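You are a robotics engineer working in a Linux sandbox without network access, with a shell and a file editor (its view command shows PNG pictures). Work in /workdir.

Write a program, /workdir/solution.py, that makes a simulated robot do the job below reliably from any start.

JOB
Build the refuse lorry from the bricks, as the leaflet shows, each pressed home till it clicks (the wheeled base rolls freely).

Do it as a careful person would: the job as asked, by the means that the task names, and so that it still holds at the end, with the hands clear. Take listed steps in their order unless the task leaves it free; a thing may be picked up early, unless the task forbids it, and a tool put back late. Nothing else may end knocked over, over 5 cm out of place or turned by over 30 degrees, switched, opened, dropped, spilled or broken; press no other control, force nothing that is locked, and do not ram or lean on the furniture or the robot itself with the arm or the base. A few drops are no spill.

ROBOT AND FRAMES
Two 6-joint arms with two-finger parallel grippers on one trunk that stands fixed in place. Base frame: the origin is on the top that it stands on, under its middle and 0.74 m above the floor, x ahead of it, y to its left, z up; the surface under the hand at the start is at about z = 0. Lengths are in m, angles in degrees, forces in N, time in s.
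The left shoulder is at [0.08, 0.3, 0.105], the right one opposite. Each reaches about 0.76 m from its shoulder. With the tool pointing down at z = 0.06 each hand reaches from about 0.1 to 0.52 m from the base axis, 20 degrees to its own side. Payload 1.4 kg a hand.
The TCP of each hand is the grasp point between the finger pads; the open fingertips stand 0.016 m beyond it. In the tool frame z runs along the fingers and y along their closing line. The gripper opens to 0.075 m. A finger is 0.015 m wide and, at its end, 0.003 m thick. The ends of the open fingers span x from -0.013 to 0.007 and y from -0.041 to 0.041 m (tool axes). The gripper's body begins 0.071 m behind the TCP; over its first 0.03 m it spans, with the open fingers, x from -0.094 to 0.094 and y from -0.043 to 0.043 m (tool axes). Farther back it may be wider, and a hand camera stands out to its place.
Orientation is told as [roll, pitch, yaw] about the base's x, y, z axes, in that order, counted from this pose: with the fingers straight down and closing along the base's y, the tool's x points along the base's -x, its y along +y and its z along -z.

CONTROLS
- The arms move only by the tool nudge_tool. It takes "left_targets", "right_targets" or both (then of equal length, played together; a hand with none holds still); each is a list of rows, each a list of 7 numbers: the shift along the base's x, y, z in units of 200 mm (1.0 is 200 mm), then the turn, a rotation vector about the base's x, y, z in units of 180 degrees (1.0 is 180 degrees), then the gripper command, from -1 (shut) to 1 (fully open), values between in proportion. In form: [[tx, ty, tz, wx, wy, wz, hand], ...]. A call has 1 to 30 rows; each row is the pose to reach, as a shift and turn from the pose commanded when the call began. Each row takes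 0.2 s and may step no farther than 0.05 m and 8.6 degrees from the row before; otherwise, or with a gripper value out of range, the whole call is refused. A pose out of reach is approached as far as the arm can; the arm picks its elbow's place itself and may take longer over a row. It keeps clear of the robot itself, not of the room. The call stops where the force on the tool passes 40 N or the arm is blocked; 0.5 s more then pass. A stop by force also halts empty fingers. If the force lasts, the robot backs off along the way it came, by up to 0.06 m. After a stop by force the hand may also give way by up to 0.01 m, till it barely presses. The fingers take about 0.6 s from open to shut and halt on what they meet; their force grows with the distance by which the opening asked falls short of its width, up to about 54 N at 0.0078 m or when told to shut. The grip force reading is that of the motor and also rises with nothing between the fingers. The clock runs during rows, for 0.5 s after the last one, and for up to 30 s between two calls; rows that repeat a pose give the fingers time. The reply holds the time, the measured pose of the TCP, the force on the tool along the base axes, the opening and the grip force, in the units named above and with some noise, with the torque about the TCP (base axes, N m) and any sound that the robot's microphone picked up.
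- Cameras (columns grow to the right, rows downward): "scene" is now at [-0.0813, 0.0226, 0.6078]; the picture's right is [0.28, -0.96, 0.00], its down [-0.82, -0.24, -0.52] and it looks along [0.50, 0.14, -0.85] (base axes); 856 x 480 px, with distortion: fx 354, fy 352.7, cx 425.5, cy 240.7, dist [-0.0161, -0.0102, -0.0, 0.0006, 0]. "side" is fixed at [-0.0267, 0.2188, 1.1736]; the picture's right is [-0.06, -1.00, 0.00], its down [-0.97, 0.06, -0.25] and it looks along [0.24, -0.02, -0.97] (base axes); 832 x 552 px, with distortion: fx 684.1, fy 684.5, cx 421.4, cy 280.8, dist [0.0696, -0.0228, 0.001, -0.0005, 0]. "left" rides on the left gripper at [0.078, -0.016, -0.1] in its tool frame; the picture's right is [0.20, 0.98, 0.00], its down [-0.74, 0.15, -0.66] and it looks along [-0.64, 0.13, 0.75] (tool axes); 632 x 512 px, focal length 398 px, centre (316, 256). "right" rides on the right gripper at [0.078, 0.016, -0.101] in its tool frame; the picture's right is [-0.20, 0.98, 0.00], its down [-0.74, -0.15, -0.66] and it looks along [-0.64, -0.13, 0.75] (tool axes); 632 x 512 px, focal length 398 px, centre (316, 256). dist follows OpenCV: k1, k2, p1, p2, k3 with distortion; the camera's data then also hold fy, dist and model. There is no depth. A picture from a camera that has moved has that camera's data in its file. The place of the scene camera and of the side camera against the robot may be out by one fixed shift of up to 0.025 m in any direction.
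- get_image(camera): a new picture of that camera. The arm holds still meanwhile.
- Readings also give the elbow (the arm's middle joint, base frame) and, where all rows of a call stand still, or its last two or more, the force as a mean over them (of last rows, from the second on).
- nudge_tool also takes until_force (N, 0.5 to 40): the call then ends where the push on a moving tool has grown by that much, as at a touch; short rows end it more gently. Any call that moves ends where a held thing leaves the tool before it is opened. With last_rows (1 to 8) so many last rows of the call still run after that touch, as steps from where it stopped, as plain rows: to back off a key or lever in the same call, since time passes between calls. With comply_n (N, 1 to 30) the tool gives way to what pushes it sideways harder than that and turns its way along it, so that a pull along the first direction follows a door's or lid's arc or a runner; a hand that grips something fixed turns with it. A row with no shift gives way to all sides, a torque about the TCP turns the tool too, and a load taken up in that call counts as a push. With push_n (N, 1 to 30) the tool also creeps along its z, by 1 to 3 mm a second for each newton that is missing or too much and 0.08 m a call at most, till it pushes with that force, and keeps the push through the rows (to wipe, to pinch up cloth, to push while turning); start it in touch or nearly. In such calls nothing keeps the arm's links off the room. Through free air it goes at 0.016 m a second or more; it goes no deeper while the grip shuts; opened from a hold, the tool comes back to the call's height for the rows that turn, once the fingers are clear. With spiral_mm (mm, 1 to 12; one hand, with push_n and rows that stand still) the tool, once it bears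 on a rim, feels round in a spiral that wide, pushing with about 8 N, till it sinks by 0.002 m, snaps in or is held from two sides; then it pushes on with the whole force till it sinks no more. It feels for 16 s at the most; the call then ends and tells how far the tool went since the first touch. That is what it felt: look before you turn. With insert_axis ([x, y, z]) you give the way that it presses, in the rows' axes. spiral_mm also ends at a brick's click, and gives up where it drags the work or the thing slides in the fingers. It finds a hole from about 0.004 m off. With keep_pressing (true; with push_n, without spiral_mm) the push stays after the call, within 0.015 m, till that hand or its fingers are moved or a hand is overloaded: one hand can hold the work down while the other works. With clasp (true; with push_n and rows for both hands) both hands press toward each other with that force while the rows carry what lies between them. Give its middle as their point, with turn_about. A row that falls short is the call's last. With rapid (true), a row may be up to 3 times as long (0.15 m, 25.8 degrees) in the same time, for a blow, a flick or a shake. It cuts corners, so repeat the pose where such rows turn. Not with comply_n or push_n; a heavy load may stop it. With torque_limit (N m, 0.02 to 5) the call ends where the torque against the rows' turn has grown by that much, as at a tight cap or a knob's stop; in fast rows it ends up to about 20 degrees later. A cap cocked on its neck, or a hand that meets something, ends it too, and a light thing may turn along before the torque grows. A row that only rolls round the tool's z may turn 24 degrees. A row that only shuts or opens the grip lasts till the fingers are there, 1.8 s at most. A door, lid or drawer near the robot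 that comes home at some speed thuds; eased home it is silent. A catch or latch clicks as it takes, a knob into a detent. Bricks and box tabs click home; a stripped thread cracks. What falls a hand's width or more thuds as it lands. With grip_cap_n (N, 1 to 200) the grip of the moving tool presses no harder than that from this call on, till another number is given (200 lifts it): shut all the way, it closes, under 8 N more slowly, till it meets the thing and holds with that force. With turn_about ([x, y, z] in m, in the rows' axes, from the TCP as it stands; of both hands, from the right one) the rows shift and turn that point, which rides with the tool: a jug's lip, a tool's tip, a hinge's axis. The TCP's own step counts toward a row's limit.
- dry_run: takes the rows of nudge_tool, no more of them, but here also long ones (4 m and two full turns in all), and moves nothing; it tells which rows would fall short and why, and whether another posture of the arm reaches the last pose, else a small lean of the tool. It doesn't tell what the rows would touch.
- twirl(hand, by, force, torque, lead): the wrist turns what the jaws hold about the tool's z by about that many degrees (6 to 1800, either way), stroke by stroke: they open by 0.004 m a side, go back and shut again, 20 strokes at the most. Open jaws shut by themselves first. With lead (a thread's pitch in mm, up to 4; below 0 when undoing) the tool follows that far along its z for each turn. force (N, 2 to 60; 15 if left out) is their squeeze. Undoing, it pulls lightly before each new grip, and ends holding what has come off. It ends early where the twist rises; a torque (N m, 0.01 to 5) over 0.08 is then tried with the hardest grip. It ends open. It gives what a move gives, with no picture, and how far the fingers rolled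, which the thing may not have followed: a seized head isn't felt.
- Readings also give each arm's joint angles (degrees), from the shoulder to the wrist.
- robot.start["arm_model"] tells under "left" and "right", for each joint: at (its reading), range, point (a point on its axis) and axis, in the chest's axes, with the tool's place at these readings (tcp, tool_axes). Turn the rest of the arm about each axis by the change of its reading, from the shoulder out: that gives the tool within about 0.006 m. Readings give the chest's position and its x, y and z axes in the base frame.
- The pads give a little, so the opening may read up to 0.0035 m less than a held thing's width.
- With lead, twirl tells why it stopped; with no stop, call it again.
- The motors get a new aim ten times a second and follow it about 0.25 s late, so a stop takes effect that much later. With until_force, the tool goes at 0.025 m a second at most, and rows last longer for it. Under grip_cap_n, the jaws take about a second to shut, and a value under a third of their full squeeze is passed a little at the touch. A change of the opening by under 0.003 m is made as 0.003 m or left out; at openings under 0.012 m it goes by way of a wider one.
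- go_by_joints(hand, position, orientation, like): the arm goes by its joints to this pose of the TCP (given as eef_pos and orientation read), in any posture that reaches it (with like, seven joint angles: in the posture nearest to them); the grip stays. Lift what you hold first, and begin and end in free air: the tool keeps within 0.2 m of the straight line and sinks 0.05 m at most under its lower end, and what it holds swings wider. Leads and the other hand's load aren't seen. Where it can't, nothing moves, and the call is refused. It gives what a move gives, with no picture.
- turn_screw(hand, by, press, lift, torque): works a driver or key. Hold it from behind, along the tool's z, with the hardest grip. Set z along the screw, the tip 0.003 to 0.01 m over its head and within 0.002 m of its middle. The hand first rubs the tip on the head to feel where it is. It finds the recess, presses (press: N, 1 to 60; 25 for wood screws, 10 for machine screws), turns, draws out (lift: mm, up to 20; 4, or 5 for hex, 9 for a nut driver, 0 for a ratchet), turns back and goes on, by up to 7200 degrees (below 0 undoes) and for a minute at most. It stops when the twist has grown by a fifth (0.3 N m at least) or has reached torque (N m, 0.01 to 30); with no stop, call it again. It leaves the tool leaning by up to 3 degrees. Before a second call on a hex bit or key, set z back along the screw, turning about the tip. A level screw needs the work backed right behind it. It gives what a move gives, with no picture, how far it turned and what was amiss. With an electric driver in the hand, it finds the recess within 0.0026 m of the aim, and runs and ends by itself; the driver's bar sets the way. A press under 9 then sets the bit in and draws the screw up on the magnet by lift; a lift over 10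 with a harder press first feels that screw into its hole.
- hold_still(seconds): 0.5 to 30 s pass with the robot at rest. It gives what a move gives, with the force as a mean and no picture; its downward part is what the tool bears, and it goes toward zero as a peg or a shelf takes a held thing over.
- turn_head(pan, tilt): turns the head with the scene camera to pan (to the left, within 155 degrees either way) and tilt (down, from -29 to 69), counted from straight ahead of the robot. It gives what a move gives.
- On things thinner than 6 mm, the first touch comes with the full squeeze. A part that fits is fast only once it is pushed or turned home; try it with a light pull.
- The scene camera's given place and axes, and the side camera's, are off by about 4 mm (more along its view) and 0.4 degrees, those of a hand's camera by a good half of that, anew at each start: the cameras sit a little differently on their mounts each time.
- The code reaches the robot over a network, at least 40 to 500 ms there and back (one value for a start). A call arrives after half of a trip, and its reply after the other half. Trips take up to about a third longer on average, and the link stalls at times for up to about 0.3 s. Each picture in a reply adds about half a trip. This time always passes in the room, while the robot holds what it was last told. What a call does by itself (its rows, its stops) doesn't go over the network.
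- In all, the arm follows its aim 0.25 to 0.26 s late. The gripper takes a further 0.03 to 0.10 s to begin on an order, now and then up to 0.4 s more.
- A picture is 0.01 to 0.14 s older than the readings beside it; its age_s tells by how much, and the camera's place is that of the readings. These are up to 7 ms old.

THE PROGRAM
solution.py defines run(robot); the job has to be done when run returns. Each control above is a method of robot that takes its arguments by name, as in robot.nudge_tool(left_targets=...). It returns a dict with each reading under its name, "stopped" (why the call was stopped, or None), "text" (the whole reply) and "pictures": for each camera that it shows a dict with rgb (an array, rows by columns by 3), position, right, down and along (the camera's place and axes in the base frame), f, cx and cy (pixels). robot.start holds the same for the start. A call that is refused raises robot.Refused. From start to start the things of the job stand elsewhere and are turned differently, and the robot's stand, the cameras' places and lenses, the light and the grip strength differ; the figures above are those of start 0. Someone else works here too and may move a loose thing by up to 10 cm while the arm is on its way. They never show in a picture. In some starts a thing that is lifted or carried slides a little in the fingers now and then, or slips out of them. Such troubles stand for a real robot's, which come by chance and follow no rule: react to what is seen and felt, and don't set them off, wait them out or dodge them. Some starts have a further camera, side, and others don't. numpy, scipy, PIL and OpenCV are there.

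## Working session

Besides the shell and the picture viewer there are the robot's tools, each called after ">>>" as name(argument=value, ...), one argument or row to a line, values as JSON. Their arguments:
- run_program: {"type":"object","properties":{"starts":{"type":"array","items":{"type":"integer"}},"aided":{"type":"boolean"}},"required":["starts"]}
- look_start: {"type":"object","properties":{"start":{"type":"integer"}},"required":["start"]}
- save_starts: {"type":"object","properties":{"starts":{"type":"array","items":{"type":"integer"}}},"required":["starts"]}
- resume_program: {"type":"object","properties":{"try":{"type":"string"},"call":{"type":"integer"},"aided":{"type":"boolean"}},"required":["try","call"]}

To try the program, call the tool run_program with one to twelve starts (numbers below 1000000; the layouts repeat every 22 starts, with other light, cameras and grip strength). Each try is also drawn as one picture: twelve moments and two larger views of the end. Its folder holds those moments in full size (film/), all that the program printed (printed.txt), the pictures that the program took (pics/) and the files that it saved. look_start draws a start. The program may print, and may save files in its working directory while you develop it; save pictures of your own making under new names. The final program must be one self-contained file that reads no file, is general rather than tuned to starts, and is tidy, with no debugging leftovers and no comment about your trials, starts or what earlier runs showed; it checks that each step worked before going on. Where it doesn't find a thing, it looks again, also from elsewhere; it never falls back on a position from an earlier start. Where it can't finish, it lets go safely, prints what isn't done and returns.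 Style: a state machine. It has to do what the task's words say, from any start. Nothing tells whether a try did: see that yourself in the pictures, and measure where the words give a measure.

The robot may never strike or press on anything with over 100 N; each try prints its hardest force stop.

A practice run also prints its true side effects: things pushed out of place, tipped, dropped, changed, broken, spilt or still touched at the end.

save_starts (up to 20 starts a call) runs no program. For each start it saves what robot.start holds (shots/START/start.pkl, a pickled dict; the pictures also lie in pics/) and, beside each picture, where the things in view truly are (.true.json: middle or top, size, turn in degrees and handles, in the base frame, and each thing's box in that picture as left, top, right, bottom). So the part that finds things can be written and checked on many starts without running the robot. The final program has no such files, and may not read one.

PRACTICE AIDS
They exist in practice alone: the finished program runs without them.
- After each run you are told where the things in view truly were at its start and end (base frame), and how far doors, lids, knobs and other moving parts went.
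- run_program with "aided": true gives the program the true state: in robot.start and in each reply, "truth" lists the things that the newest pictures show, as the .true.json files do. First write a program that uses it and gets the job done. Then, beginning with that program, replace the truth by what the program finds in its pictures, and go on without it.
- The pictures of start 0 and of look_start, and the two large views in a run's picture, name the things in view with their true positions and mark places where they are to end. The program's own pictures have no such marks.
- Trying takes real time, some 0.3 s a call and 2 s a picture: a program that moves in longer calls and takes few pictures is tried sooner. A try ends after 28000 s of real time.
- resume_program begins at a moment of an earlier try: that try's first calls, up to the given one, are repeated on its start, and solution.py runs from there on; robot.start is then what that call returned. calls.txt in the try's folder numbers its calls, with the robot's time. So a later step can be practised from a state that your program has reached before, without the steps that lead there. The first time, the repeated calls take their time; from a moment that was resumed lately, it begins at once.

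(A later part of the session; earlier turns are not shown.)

```bash
cd /workdir; ls; ls dev dev/src; wc -l dev/src/*.py
```

```text
dev
pics
runs
shots
solution.py
start0
dev:
bench.py
brief.sh
build.py
debug.py
draw.py
ed.py
exp1.py
exp2.py
exp3.py
exp_blue.py
exp_collect.py
exp_links.py
exp_rooms.py
exp_self.py
exp_self_fit.py
exp_shade.py
exp_stock.py
exph.py
hard.py
lib.py
lost.py
m0.png
m1.png
m2.png
m3.png
old
pair.py
pics.py
replay.py
resumed.py
rooms.pkl
searches.py
self.pkl
shade.pkl
solution_028.py
solution_030.py
solution_034.py
src
src_034
sweep.pkl
t.png
t2.png
util.py
views.pkl
why.py

dev/src:
10_geometry.py
20_parts.py
30_vision.py
40_kinematics.py
44_room.py
46_world.py
50_arm.py
60_search.py
70_plans.py
80_job.py
   150 dev/src/10_geometry.py
   201 dev/src/20_parts.py
   207 dev/src/30_vision.py
   207 dev/src/40_kinematics.py
    95 dev/src/44_room.py
   288 dev/src/46_world.py
   400 dev/src/50_arm.py
    65 dev/src/60_search.py
   291 dev/src/70_plans.py
   516 dev/src/80_job.py
  2420 total
```

```bash
cd /workdir; cat dev/src/80_job.py
```

```text
# ---------------------------------------------------------------- the job, as a state machine

class Job:
    """Each state is a method that does one step, checks it and returns the next state."""

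    HOVER = STUD + 5 * MM
    PROUD = 3.2 * MM
    TRIMS = np.array([(0, 0), (0, -0.8), (0, 0.8), (0.7, 0), (0, 0), (0, -1.5), (0, 1.5), (-0.6, 0)]) * MM
    PATIENCE = 25

    def __init__(self, robot):
        self.robot, self.world = robot, World()
        self.arms = [Arm(robot, side, self.world) for side in ("left", "right")]
        self.arms[0].other, self.arms[1].other = self.arms[::-1]
        self.scouts, self.planner, self.lorry, self.errand = None, None, None, None
        self.to_do = list(LEAFLET)
        self.site_ready = False
        self.setbacks = self.errands = self.presses = 0
        self.stoop, self.spots, self.round, self.excused = 0.0, [], False, 0

    def run(self, state):
        while state is not None:
            try:
                state = state()
            except Exception as trouble:
                print(f"{state.__name__}: {trouble}")
                note(*([] if isinstance(trouble, Trouble) else [__import__("traceback").format_exc()]))
                self.setbacks += 1
                state = self.recover if self.setbacks < self.PATIENCE else self.give_up
        for slot in self.to_do:
            print(f"Not done: step {slot.step}, {slot.kind.name}.")

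    # Getting to know the table.

    def view_room(self):
        for arm in self.arms:
            arm.follow(joint_path([arm.q, tucked(arm.q[0]), PARKED]))
        views = []
        for pan in (-35, 5, 45):
            self.robot.turn_head(pan=pan + 9 * (self.setbacks % 4), tilt=52 - 4 * (self.setbacks % 3))
            views.append(View(self.robot.get_image(camera="scene")["pictures"]["scene"]))
        world = self.world
        world.room = Room(views, [arm.foot for arm in self.arms])
        bare = np.any([view.sample(~grown(~view.colours["table"], 2), world.cells) for view in views], axis=0)
        world.unseen = np.where(bare, 0.15, 1.0) * world.room.is_open(world.cells, 8 * MM)
        self.scouts = [Scout(arm) for arm in self.arms]
        return self.search

    def search(self):
        for _ in range(60):
            if not self.world.missing():
                return self.study_base if self.planner is None else self.decide
            if self.world.room.doubt > Room.SURE and len(self.world.things) > 14:
                self.world.room.register(self.world.things)
            (gain, q), (other_gain, other_q) = (scout.best() for scout in self.scouts)
            if other_gain > 4 * gain:
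                self.scouts.reverse()
                gain, q = other_gain, other_q
            if gain < 0.3:
                self.world.doubt(np.zeros(3), 2.0)
                continue
            try:
                self.scouts[0].visit(q)
            except Trouble as trouble:
                note(f"search: {trouble}")
                self.scouts[0].arm.settle()
        raise Trouble("not found: " + ", ".join(kind.name for kind in self.world.missing()))

    def study_base(self):
        """The arm nearer to the base builds; it looks at the base from all sides to learn its own errors."""
        self.lorry = next(thing for thing in self.world.things if thing.kind is BASE)
        self.world.base_found = True
        arm = min(self.arms, key=lambda arm: np.linalg.norm(self.lorry.middle() - arm.foot))
        self.planner = Planner(self.world, arm)
        self.world.room.register(self.world.things)
        arm.other.park()
        for angles in ((0, -10, 0), (-50, -25, 15), (-95, -8, -15), (40, -30, -15), (95, -8, 15)):
            q = arm.vantage(self.lorry.middle() + DECK * UP, *angles)
            if q is not None:
                arm.travel(q)
                self.world.survey(arm.look())
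        return self.decide

    # Deciding what comes next.

    def decide(self):
        planner, self.errand, self.world.wary = self.planner, None, World.WARY
        if self.world.lost_lorry is not None:
            return self.search
        if self.site_ready and self.spots_to_tamp():
            return self.tamp
        if not self.to_do:
            return self.finish
        if self.world.missing():
            return self.search
        self.errands += 1
        if self.errands > 2 * self.PATIENCE:
            return self.give_up
        if self.lorry.shape is BASE.shape and abs(planner.facing(self.lorry.spot())) > np.pi / 2:
            self.lorry.put(self.lorry.place() @ flat(0, 0, np.pi), Thing.LOOSE / 10)
        if self.site_ready and not (abs(planner.facing(self.lorry.spot())) < 35 * DEG
                                    and planner.serves(self.lorry.spot(), self.to_do[:1], -5 * MM)):
            self.site_ready, planner.site = False, None
        if not self.site_ready:
            return self.prepare_site
        planner.site = self.lorry.spot()
        self.errand = planner.fetch(self.to_do[0].kind)
        return self.reach

    def spots_to_tamp(self):
        """A new part is tamped at two spots. While a click is lacking, the open spots are tamped in turn, once."""
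        if self.round and self.unheard() <= self.excused:
            self.spots = []
        if not self.spots:
            self.excused = max(self.unheard() if self.round else min(self.excused, self.unheard()), 0)
            self.round = self.unheard() > self.excused
            self.spots = self.open_spots() if self.round else []
        return self.spots

    def prepare_site(self):
        planner = self.planner
        if planner.site is None:
            planner.site = planner.choose_site(self.lorry, self.to_do)
        for thing in planner.in_the_way(planner.site):
            self.errand = planner.first_errand([thing], (planner.put_aside,))
            if self.errand is not None:
                return self.reach
        miss = flat_terms(inv(planner.site) @ self.lorry.spot())
        if np.hypot(*miss[:2]) < 15 * MM and abs(miss[2]) < 10 * DEG:
            self.site_ready = True
            return self.decide
        self.errand = planner.shift_lorry(self.lorry, planner.site)
        if self.errand is None:
            planner.site = None
            raise Trouble("the lorry can't be brought to its site")
        return self.reach

    # Taking a thing and putting it down.

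    def hover_pose(self):
        arm, thing, grasp = self.errand.arm, self.errand.thing, self.errand.grasp
        hover = arm.hover_for(thing.spot() @ grasp.tool, rise_over(thing, grasp), arm.balls(grasp.opening),
                              arm.obstacles(1 * MM, [thing]))
        if hover is None:
            raise Trouble(f"the way to the {thing.kind.name} is no longer free")
        return hover

    def confirm(self, arm, thing):
        """Looks again to make sure that the thing is still there, and tells how far off it was."""
        before = thing.middle()
        self.world.survey(arm.look())
        if thing not in self.world.things or thing.last_seen != self.world.looks:
            self.world.forget(thing)
            raise Trouble(f"the {thing.kind.name} is not where it was")
        return np.linalg.norm(thing.middle() - before)

    def reach(self):
        arm, thing, grasp = self.errand.arm, self.errand.thing, self.errand.grasp
        arm.other.park()
        arm.ask_gap(grasp.opening)
        hover = self.hover_pose()
        self.errand.aim = thing.spot() @ grasp.tool
        arm.travel(arm.readings(hover), arm.line(hover, shift(z=-4 * MM) @ self.errand.aim, 0.015))
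        if self.confirm(arm, thing) > 15 * MM:
            return self.decide
        return self.descend if grasp.width else self.drag

    def drag(self):
        """Presses the shut fingers lightly on the thing, a little behind its middle, and draws it along the table."""
        arm, thing, grasp, spot = self.errand.arm, self.errand.thing, self.errand.grasp, self.errand.spot
        way = spot[:3, 3] - thing.middle()
        self.planner.failures.append((arm.side, self.errand.aim))
        start = shift(*unit(way) * -3 * MM) @ thing.spot() @ grasp.tool
        end = shift(*way) @ start
        path = arm.line(arm.tool(), start, 0.008)
        arm.follow(path)
        note("touch", show(inv(start) @ arm.tool()), arm.force)
        arm.follow(path[-1:] * 4 + arm.line(start, end, 0.005), press=3.0)
        note("dragged", show(inv(end) @ arm.tool()), arm.force)
        thing.put(shift(*way) @ thing.place(), Thing.LOOSE / 3)
        arm.rise(50 * MM)
        note("off by", self.confirm(arm, thing))
        return self.decide

    def descend(self):
        """Stops just over the thing for a last look and a trim, then puts the fingers down beside it."""
        arm, thing, grasp = self.errand.arm, self.errand.thing, self.errand.grasp
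        hover, goal = self.hover_pose(), thing.spot() @ grasp.tool
        back = (hover - goal)[:3, 3] / rise_over(thing, grasp)
        poised = shift(*back * (thing.top() + 6 * MM - grasp.tips))
        arm.glide(poised @ goal, 0.008)
        if self.confirm(arm, thing) > 8 * MM:
            arm.glide(hover)
            return self.decide
        goal = thing.spot() @ grasp.tool
        note("poised", show(inv(poised @ goal) @ arm.tool()))
        for _ in range(3):
            aside = log6(inv(poised @ goal) @ arm.tool())[1]
            if abs(aside) < 1.5 * MM:
                break
            arm.flick(arm.correction(arm.tool(), arm.tool() @ shift(y=-aside))[1:])
        bent = (arm.q - arm.readings(poised @ goal)) * [1, 0, 0, 0, 1, 1]
        note("trimmed", show(inv(poised @ goal) @ arm.tool()))
        low = shift(z=-3 * MM if grasp.tips < 3 * MM else 0) @ goal
        arm.follow([q + bent for q in arm.line(poised @ goal, low, 0.005)])
        note("down", show(inv(goal) @ arm.tool()), arm.force)
        if (arm.tool() - goal)[2, 3] > (2.2 * MM if grasp.tips < 3 * MM else 5 * MM):
            raise Trouble(f"the fingers did not get down beside the {thing.kind.name}")
        return self.grip

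    def grip(self):
        arm, thing, grasp = self.errand.arm, self.errand.thing, self.errand.grasp
        hover = self.hover_pose()
        arm.set_gap(0)
        if abs(arm.gap + 1.5 * MM - grasp.width) > 2.5 * MM:
            raise Trouble(f"the fingers closed to {arm.gap / MM:.0f} mm on the {thing.kind.name}")
        self.errand.aim = None
        arm.load = Load(thing, inv(arm.tool()) @ thing.place())
        arm.load.seat[1, 3] = 0
        self.world.things.remove(thing)
        arm.glide(hover, 0.012)
        fit = arm.look().load
        note("held", arm.gap, round(fit.score, 2), show(grasp.tool @ arm.load.seat @ inv(thing.rest)))
        if fit.score < 0.45:
            raise Trouble(f"the {thing.kind.name} does not show in the hand")
        return self.bring if self.errand.spot is None else self.put_down

    def put_down(self):
        arm, thing, grasp, spot = self.errand.arm, self.errand.thing, self.errand.grasp, self.errand.spot

        def way():
            goal = self.planner.put_pose(arm, arm.load, grasp, spot)
            hover = arm.hover_for(goal, rise_over(thing, grasp), arm.balls(grasp.opening), arm.obstacles(3 * MM))
            if hover is None:
                raise Trouble(f"there is no room for the {thing.kind.name}")
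            return goal, hover

        goal, hover = way()
        self.errand.aim = goal
        arm.travel(arm.readings(hover), arm.line(hover, shift(z=-4 * MM) @ goal, 0.015))
        self.world.survey(arm.look())
        goal, hover = way()
        near = between(goal, hover, 0.25)
        arm.follow(arm.line(arm.tool(), near, 0.012) + arm.line(near, shift(z=-2.5 * MM) @ goal, 0.004))
        note("put", show(inv(goal) @ arm.tool()), arm.force)
        place, arm.load = arm.tool() @ arm.load.seat, None
        if grasp.rest is thing.rest:
            thing.put(place, Thing.LOOSE / 10)
            self.world.things.append(thing)
        else:
            self.world.doubt(place[:3, 3], 0.06)
        arm.set_gap(grasp.opening)
        arm.glide(hover)
        self.world.survey(arm.look())
        return self.decide

    # Building a part in.

    def slot_goal(self):
        return self.to_do[0].pose_for(self.errand.arm.load.seat)

    def clear_height(self):
        return self.lorry.top() + 14 * MM - self.to_do[0].pose[2, 3]

    def tool_at(self, height):
        arm = self.errand.arm
        return arm.eased(self.lorry.place() @ shift(z=height) @ self.slot_goal() @ inv(arm.load.seat))

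    def sight_lorry(self, roam=2 * MM, strain=0.0):
        """A picture and the lorry's fit in it; strain allows for an arm that bends under load."""
        arm, world, lorry = self.planner.builder, self.world, self.lorry
        view = arm.look(lorry)
        fit = world.find(view, lorry, roam, strain, 0.7 * DEG)
        if roam > 5 * MM:
            fit = world.off_by_a_stud(view, lorry.shape, fit)
            if fit.score < 0.53:
                world.forget(lorry)
                raise Trouble(f"the lorry is not where it was {fit.score}")
        if not strain and fit.score > 0.45:
            world.estimate.loosen(lorry.index, Thing.LOOSE / 50)
            world.absorb(view, lorry, fit)
        self.scores = round(fit.score, 2), round(fit.share, 2), *((round(view.load.score, 2), round(view.load.share, 2)) if arm.load else ())
        return view, fit

    def bring(self):
        """Brings the part over its slot, clear above the lorry."""
        arm = self.errand.arm
        if self.world.lost_lorry is not None:
            raise Trouble("the lorry has gone from its place")
        for attempt in range(4):
            if not arm.load.sits_well():
                raise Trouble(f"the {self.to_do[0].kind.name} sits badly in the fingers")
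            goal = arm.readings(self.tool_at(self.clear_height()))
            if attempt == 0:
                arm.travel(goal)
            elif abs(goal - arm.readings(arm.tool()))[0] > 0.45 * DEG:
                arm.follow(joint_path([arm.q, goal]) + [goal])
            else:
                break
            self.sight_lorry(12 * MM)
            note("  over", (arm.readings(self.tool_at(self.clear_height())) - arm.readings(arm.tool())) / DEG, self.scores)
        return self.lower

    def lower(self):
        """Comes down to just over the studs without swinging, the wrist bent a little to keep clear of a neighbour."""
        arm, slot = self.errand.arm, self.to_do[0]
        height = (inv(self.lorry.place()) @ arm.tool() @ arm.load.seat)[2, 3] - slot.pose[2, 3]
        end = self.tool_at(self.HOVER)
        path = [np.r_[arm.q[0], q[1:]] for q in arm.line(self.tool_at(min(height, self.clear_height())), end, 0.007)]
        aside = shift(*self.lorry.place()[:3, :3] @ slot.open_side() * 4 * MM)
        bend = arm.correction(arm.calibration.tool(path[-1], arm.slack) @ arm.load.seat, aside @ end @ arm.load.seat, path[-1])
        arm.follow([q + np.r_[0, 0, 0, bend[1:]] for q in path[:1] * 3 + path])
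        arm.settle()
        return self.align

    def align(self):
        """Steers the part by sight till the shoulder alone will bring it down on its studs."""
        arm, slot = self.errand.arm, self.to_do[0]
        outward, across = self.TRIMS[self.presses % len(self.TRIMS)]
        trim = slot.open_side() * 0.25 * MM + [outward * (np.sign(slot.pose[0, 3]) or 1), across, STUD]
        goal, levers = shift(*trim) @ self.slot_goal(), np.array([0.25, 0.18, 0.044])
        for attempt in range(22):
            view, fit = self.sight_lorry()
            if fit.score < 0.45:
                break
            relative = inv(fit.seen) @ view.load.seen
            change = arm.correction(self.lorry.place() @ relative, self.lorry.place() @ goal)
            miss = np.abs(change[1:] * levers)
            note("  align", change[1:] * levers / MM, "h", round((relative - goal)[2, 3] / MM, 1), show(shift(*-goal[:3, 3]) @ relative @ inv(pose(goal[:3, :3])))[3:5], self.scores)
            if (relative - goal)[2, 3] < 1.2 * MM:
                arm.lift_a_little(3 * MM)
            elif miss.max() > (0.25 + 0.012 * attempt) * MM:
                arm.flick(change[1:] * (miss > 0.2 * MM))
            else:
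                self.stoop = change[0]
                return self.press
        return self.start_over

    def press(self):
        """Sets the part on its studs, leans on it, and makes sure by ear or by eye that it has gone down."""
        arm, slot, goal = self.errand.arm, self.to_do[0], self.slot_goal()
        self.presses += 1

        def height():
            view, fit = self.sight_lorry(strain=1 * MM)
            note("  at", show(shift(*-goal[:3, 3]) @ inv(fit.seen) @ view.load.seen @ inv(pose(goal[:3, :3]))), self.scores)
            return (inv(fit.seen) @ view.load.seen)[2, 3]

        q = arm.touch_down(self.stoop)
        before = height()
        point = apply(self.lorry.place(), goal[:3, 3] + slot.camera_side * slot.over_axle * 2.5 * MM)
        try:
            aim = arm.bear_down(q, point, 33, 1.2 * DEG)
            if self.unheard() >= 0 and before - height() > 1.5 * MM:
                for tip in (1, -1.2, 0):
                    arm.send([aim + arm.rocking(point) * tip * DEG] * 4)
                    note("  rock", tip, self.world.clicks, (arm.q - q) / DEG)
                    if self.unheard() < 0:
                        break
        except Trouble:
            arm.settle()
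        arm.send([q, arm.q])
        if self.unheard() < 0 or before - height() > 2 * MM:
            return self.release
        return self.try_lifting

    def unheard(self):
        """How many more parts are built in than have clicked."""
        return len(LEAFLET) - len(self.to_do) - self.world.clicks

    def try_lifting(self):
        """Lifts a part that may not have gone in; if the lorry comes along, it is fast after all."""
        arm, pressed = self.errand.arm, self.errand.arm.q
        arm.lift_a_little(6 * MM)
        view, staying = self.sight_lorry(strain=0.3 * MM)
        seen = view.load.seen @ inv(self.slot_goal())
        spread = np.diag(np.square([1 * MM] * 3 + [1 * DEG] * 3))
        hanging = view.fit(self.lorry.shape, view.slide(self.lorry.shape, seen, 6)[1], seen, spread)
        rise = (inv(max(staying, hanging, key=lambda fit: fit.score).seen) @ seen)[2, 3]
        note("  lifted", round(staying.score, 2), round(hanging.score, 2), round(rise / MM, 1))
        if rise < 2.5 * MM:
            arm.follow([pressed] * 3)
            return self.release
        return self.align if self.presses % 4 else self.start_over

    def start_over(self):
        """Takes the part back up, where it is in full view, for a fresh approach or a fresh grip."""
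        arm = self.errand.arm
        arm.glide(self.tool_at(self.clear_height()))
        arm.load.reference = None
        self.setbacks += 1
        if self.setbacks % 2 == 0:
            raise Trouble(f"the {self.to_do[0].kind.name} will not go home")
        return self.bring

    def release(self):
        arm = self.errand.arm
        arm.load = None
        arm.set_gap(self.errand.grasp.opening)
        arm.rise(max(self.lorry.top() + TIP + 16 * MM - arm.tool()[2, 3], 35 * MM))
        return self.inspect

    def inspect(self):
        """Looks from the side at the part just built in: is it home, or does it stand proud?"""
        arm, slot, world, lorry = self.errand.arm, self.to_do[0], self.world, self.lorry
        shape, lorry.shape = lorry.shape, lorry.shape.joined(slot.kind.shape, slot.pose)
        point = apply(lorry.place(), slot.pose[:3, 3] * [0.6, 0, 1] + slot.kind.height * UP)
        stances = (arm.vantage(point, twist, pitch) for twist in (0, 30, -30) for pitch in (-20, -28, -12))
        q = next((q for q in stances if q is not None), None)
        if q is not None:
            arm.travel(q)
        view = arm.look()
        fit = world.find(view, lorry, 8 * MM)
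        whole, lorry.shape = lorry.shape, shape
        snug = np.diag(np.square([0.3 * MM] * 3 + [0.3 * DEG] * 3))
        fit = view.fit(shape, fit.seen, fit.seen, snug * 9, [s.moved(fit.seen @ slot.pose) for s in slot.kind.shape.solids])
        screens = [solid.moved(fit.seen @ shift(y=0.0)) for solid in shape.solids]
        places = [fit.seen @ shift(z=height) @ slot.pose for height in (0, self.PROUD, STUD)]
        fits = [view.fit(slot.kind.shape, place, place, snug, screens, (2, 2)) for place in places]
        note("  inspect", round(fit.score, 2), [round(f.score, 2) for f in fits], fits[0].count, q is not None)
        if max(fits[1].score, fits[2].score) > fits[0].score:
            print("stands proud")
        lorry.shape = whole
        world.stock[slot.kind] -= 1
        self.to_do.pop(0)
        self.setbacks = self.errands = self.presses = 0
        print(f"Step {slot.step}: the {slot.kind.name} is home.")
        world.estimate.loosen(lorry.index, Thing.LOOSE / 10)
        world.survey(view)
        self.spots = slot.thumb_poses()
        return self.decide

    def open_spots(self):
        """The spots at which the shut fingers can get at the parts built so far, the latest first."""
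        lorry, balls = self.lorry.shape, self.planner.builder.balls(0.0)
        spots = [spot for slot in LEAFLET[:len(LEAFLET) - len(self.to_do)][::-1] for spot in slot.thumb_poses()]
        return [spot for spot in spots if all(
            (solid.distance(apply(shift(z=5 * MM) @ spot, balls[:, :3])) > balls[:, 3] + 2.5 * MM).all() for solid in lorry.solids)]

    def tamp(self):
        """Presses a spot of the lorry's top with the shut fingertips, which lays the parts under it flat."""
        arm, lorry, spot = self.planner.builder, self.lorry, self.spots.pop(0)

        def tool_at(height):
            return arm.eased(lorry.place() @ shift(z=height) @ spot)

        clear = lorry.top() + TIP + 12 * MM - spot[2, 3]
        arm.other.park()
        arm.ask_gap(0)
        arm.travel(arm.readings(tool_at(clear)))
        self.sight_lorry(8 * MM)
        arm.follow(arm.line(arm.tool(), tool_at(clear), 0.01) + arm.line(tool_at(clear), tool_at(7 * MM), 0.008))
        arm.settle()
        for _ in range(4):
            change = arm.correction(arm.tool() @ shift(z=TIP), tool_at(0) @ shift(z=TIP))
            if np.abs(change[1:3] * [0.25, 0.18]).max() < 1.2 * MM:
                break
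            arm.flick(change[1:] * [1, 1, 0])
        note("  tamp", (spot[:3, 3] / MM).round(), show(inv(lorry.place() @ spot) @ arm.tool()), self.scores, self.unheard())
        try:
            arm.bear_down(arm.touch_down(change[0]), apply(tool_at(0), TIP * UP), 32)
        finally:
            note("  tamped", show(inv(lorry.place() @ spot) @ arm.tool()), self.unheard())
            arm.send([arm.q] * 2)
            arm.rise(clear)
        return self.decide

    # Setbacks and the end.

    def recover(self):
        """Gets the hand clear; a thing that it still holds is put down, one that fell is looked for."""
        if self.errand is None:
            return self.view_room if self.scouts is None else self.search
        arm, thing, grasp = self.errand.arm, self.errand.thing, self.errand.grasp
        if self.errand.aim is not None:
            self.planner.failures.append((arm.side, self.errand.aim))
        arm.settle()
        if arm.load is not None and abs(arm.gap - grasp.width) > 6 * MM:
            print(f"The {thing.kind.name} has fallen.")
            thing.put(arm.tool() @ arm.load.seat, Thing.LOOSE)
            self.world.forget(thing)
            self.world.fallen[thing.kind] += 1
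            arm.load = None
        if arm.load is None:
            arm.set_gap(grasp.opening)
        if arm.clearance(arm.q, arm.balls(), arm.obstacles(15 * MM)) < -5 * MM:
            arm.rise(max(self.lorry.top() + 14 * MM, 55 * MM) - arm.lowest(arm.tool(), arm.balls()))
        self.world.survey(arm.look())
        if arm.load is None:
            return self.decide
        self.errand.spot = self.planner.spot_for(arm, arm.load, grasp, False)
        if self.errand.spot is None:
            raise Trouble(f"there is nowhere to put the {thing.kind.name}")
        return self.put_down

    def finish(self):
        for arm in self.arms:
            arm.park()
        return None

    def give_up(self):
        """Sets down what a hand still holds and gets both hands clear, as far as each step can be made."""
        for arm in self.arms:
            for step in (arm.settle, arm.set_down, arm.park):
                try:
                    step()
                except Exception as trouble:
                    print(f"give_up: {trouble}")
        return None


def run(robot):
    job = Job(robot)
    job.run(job.view_room)
```

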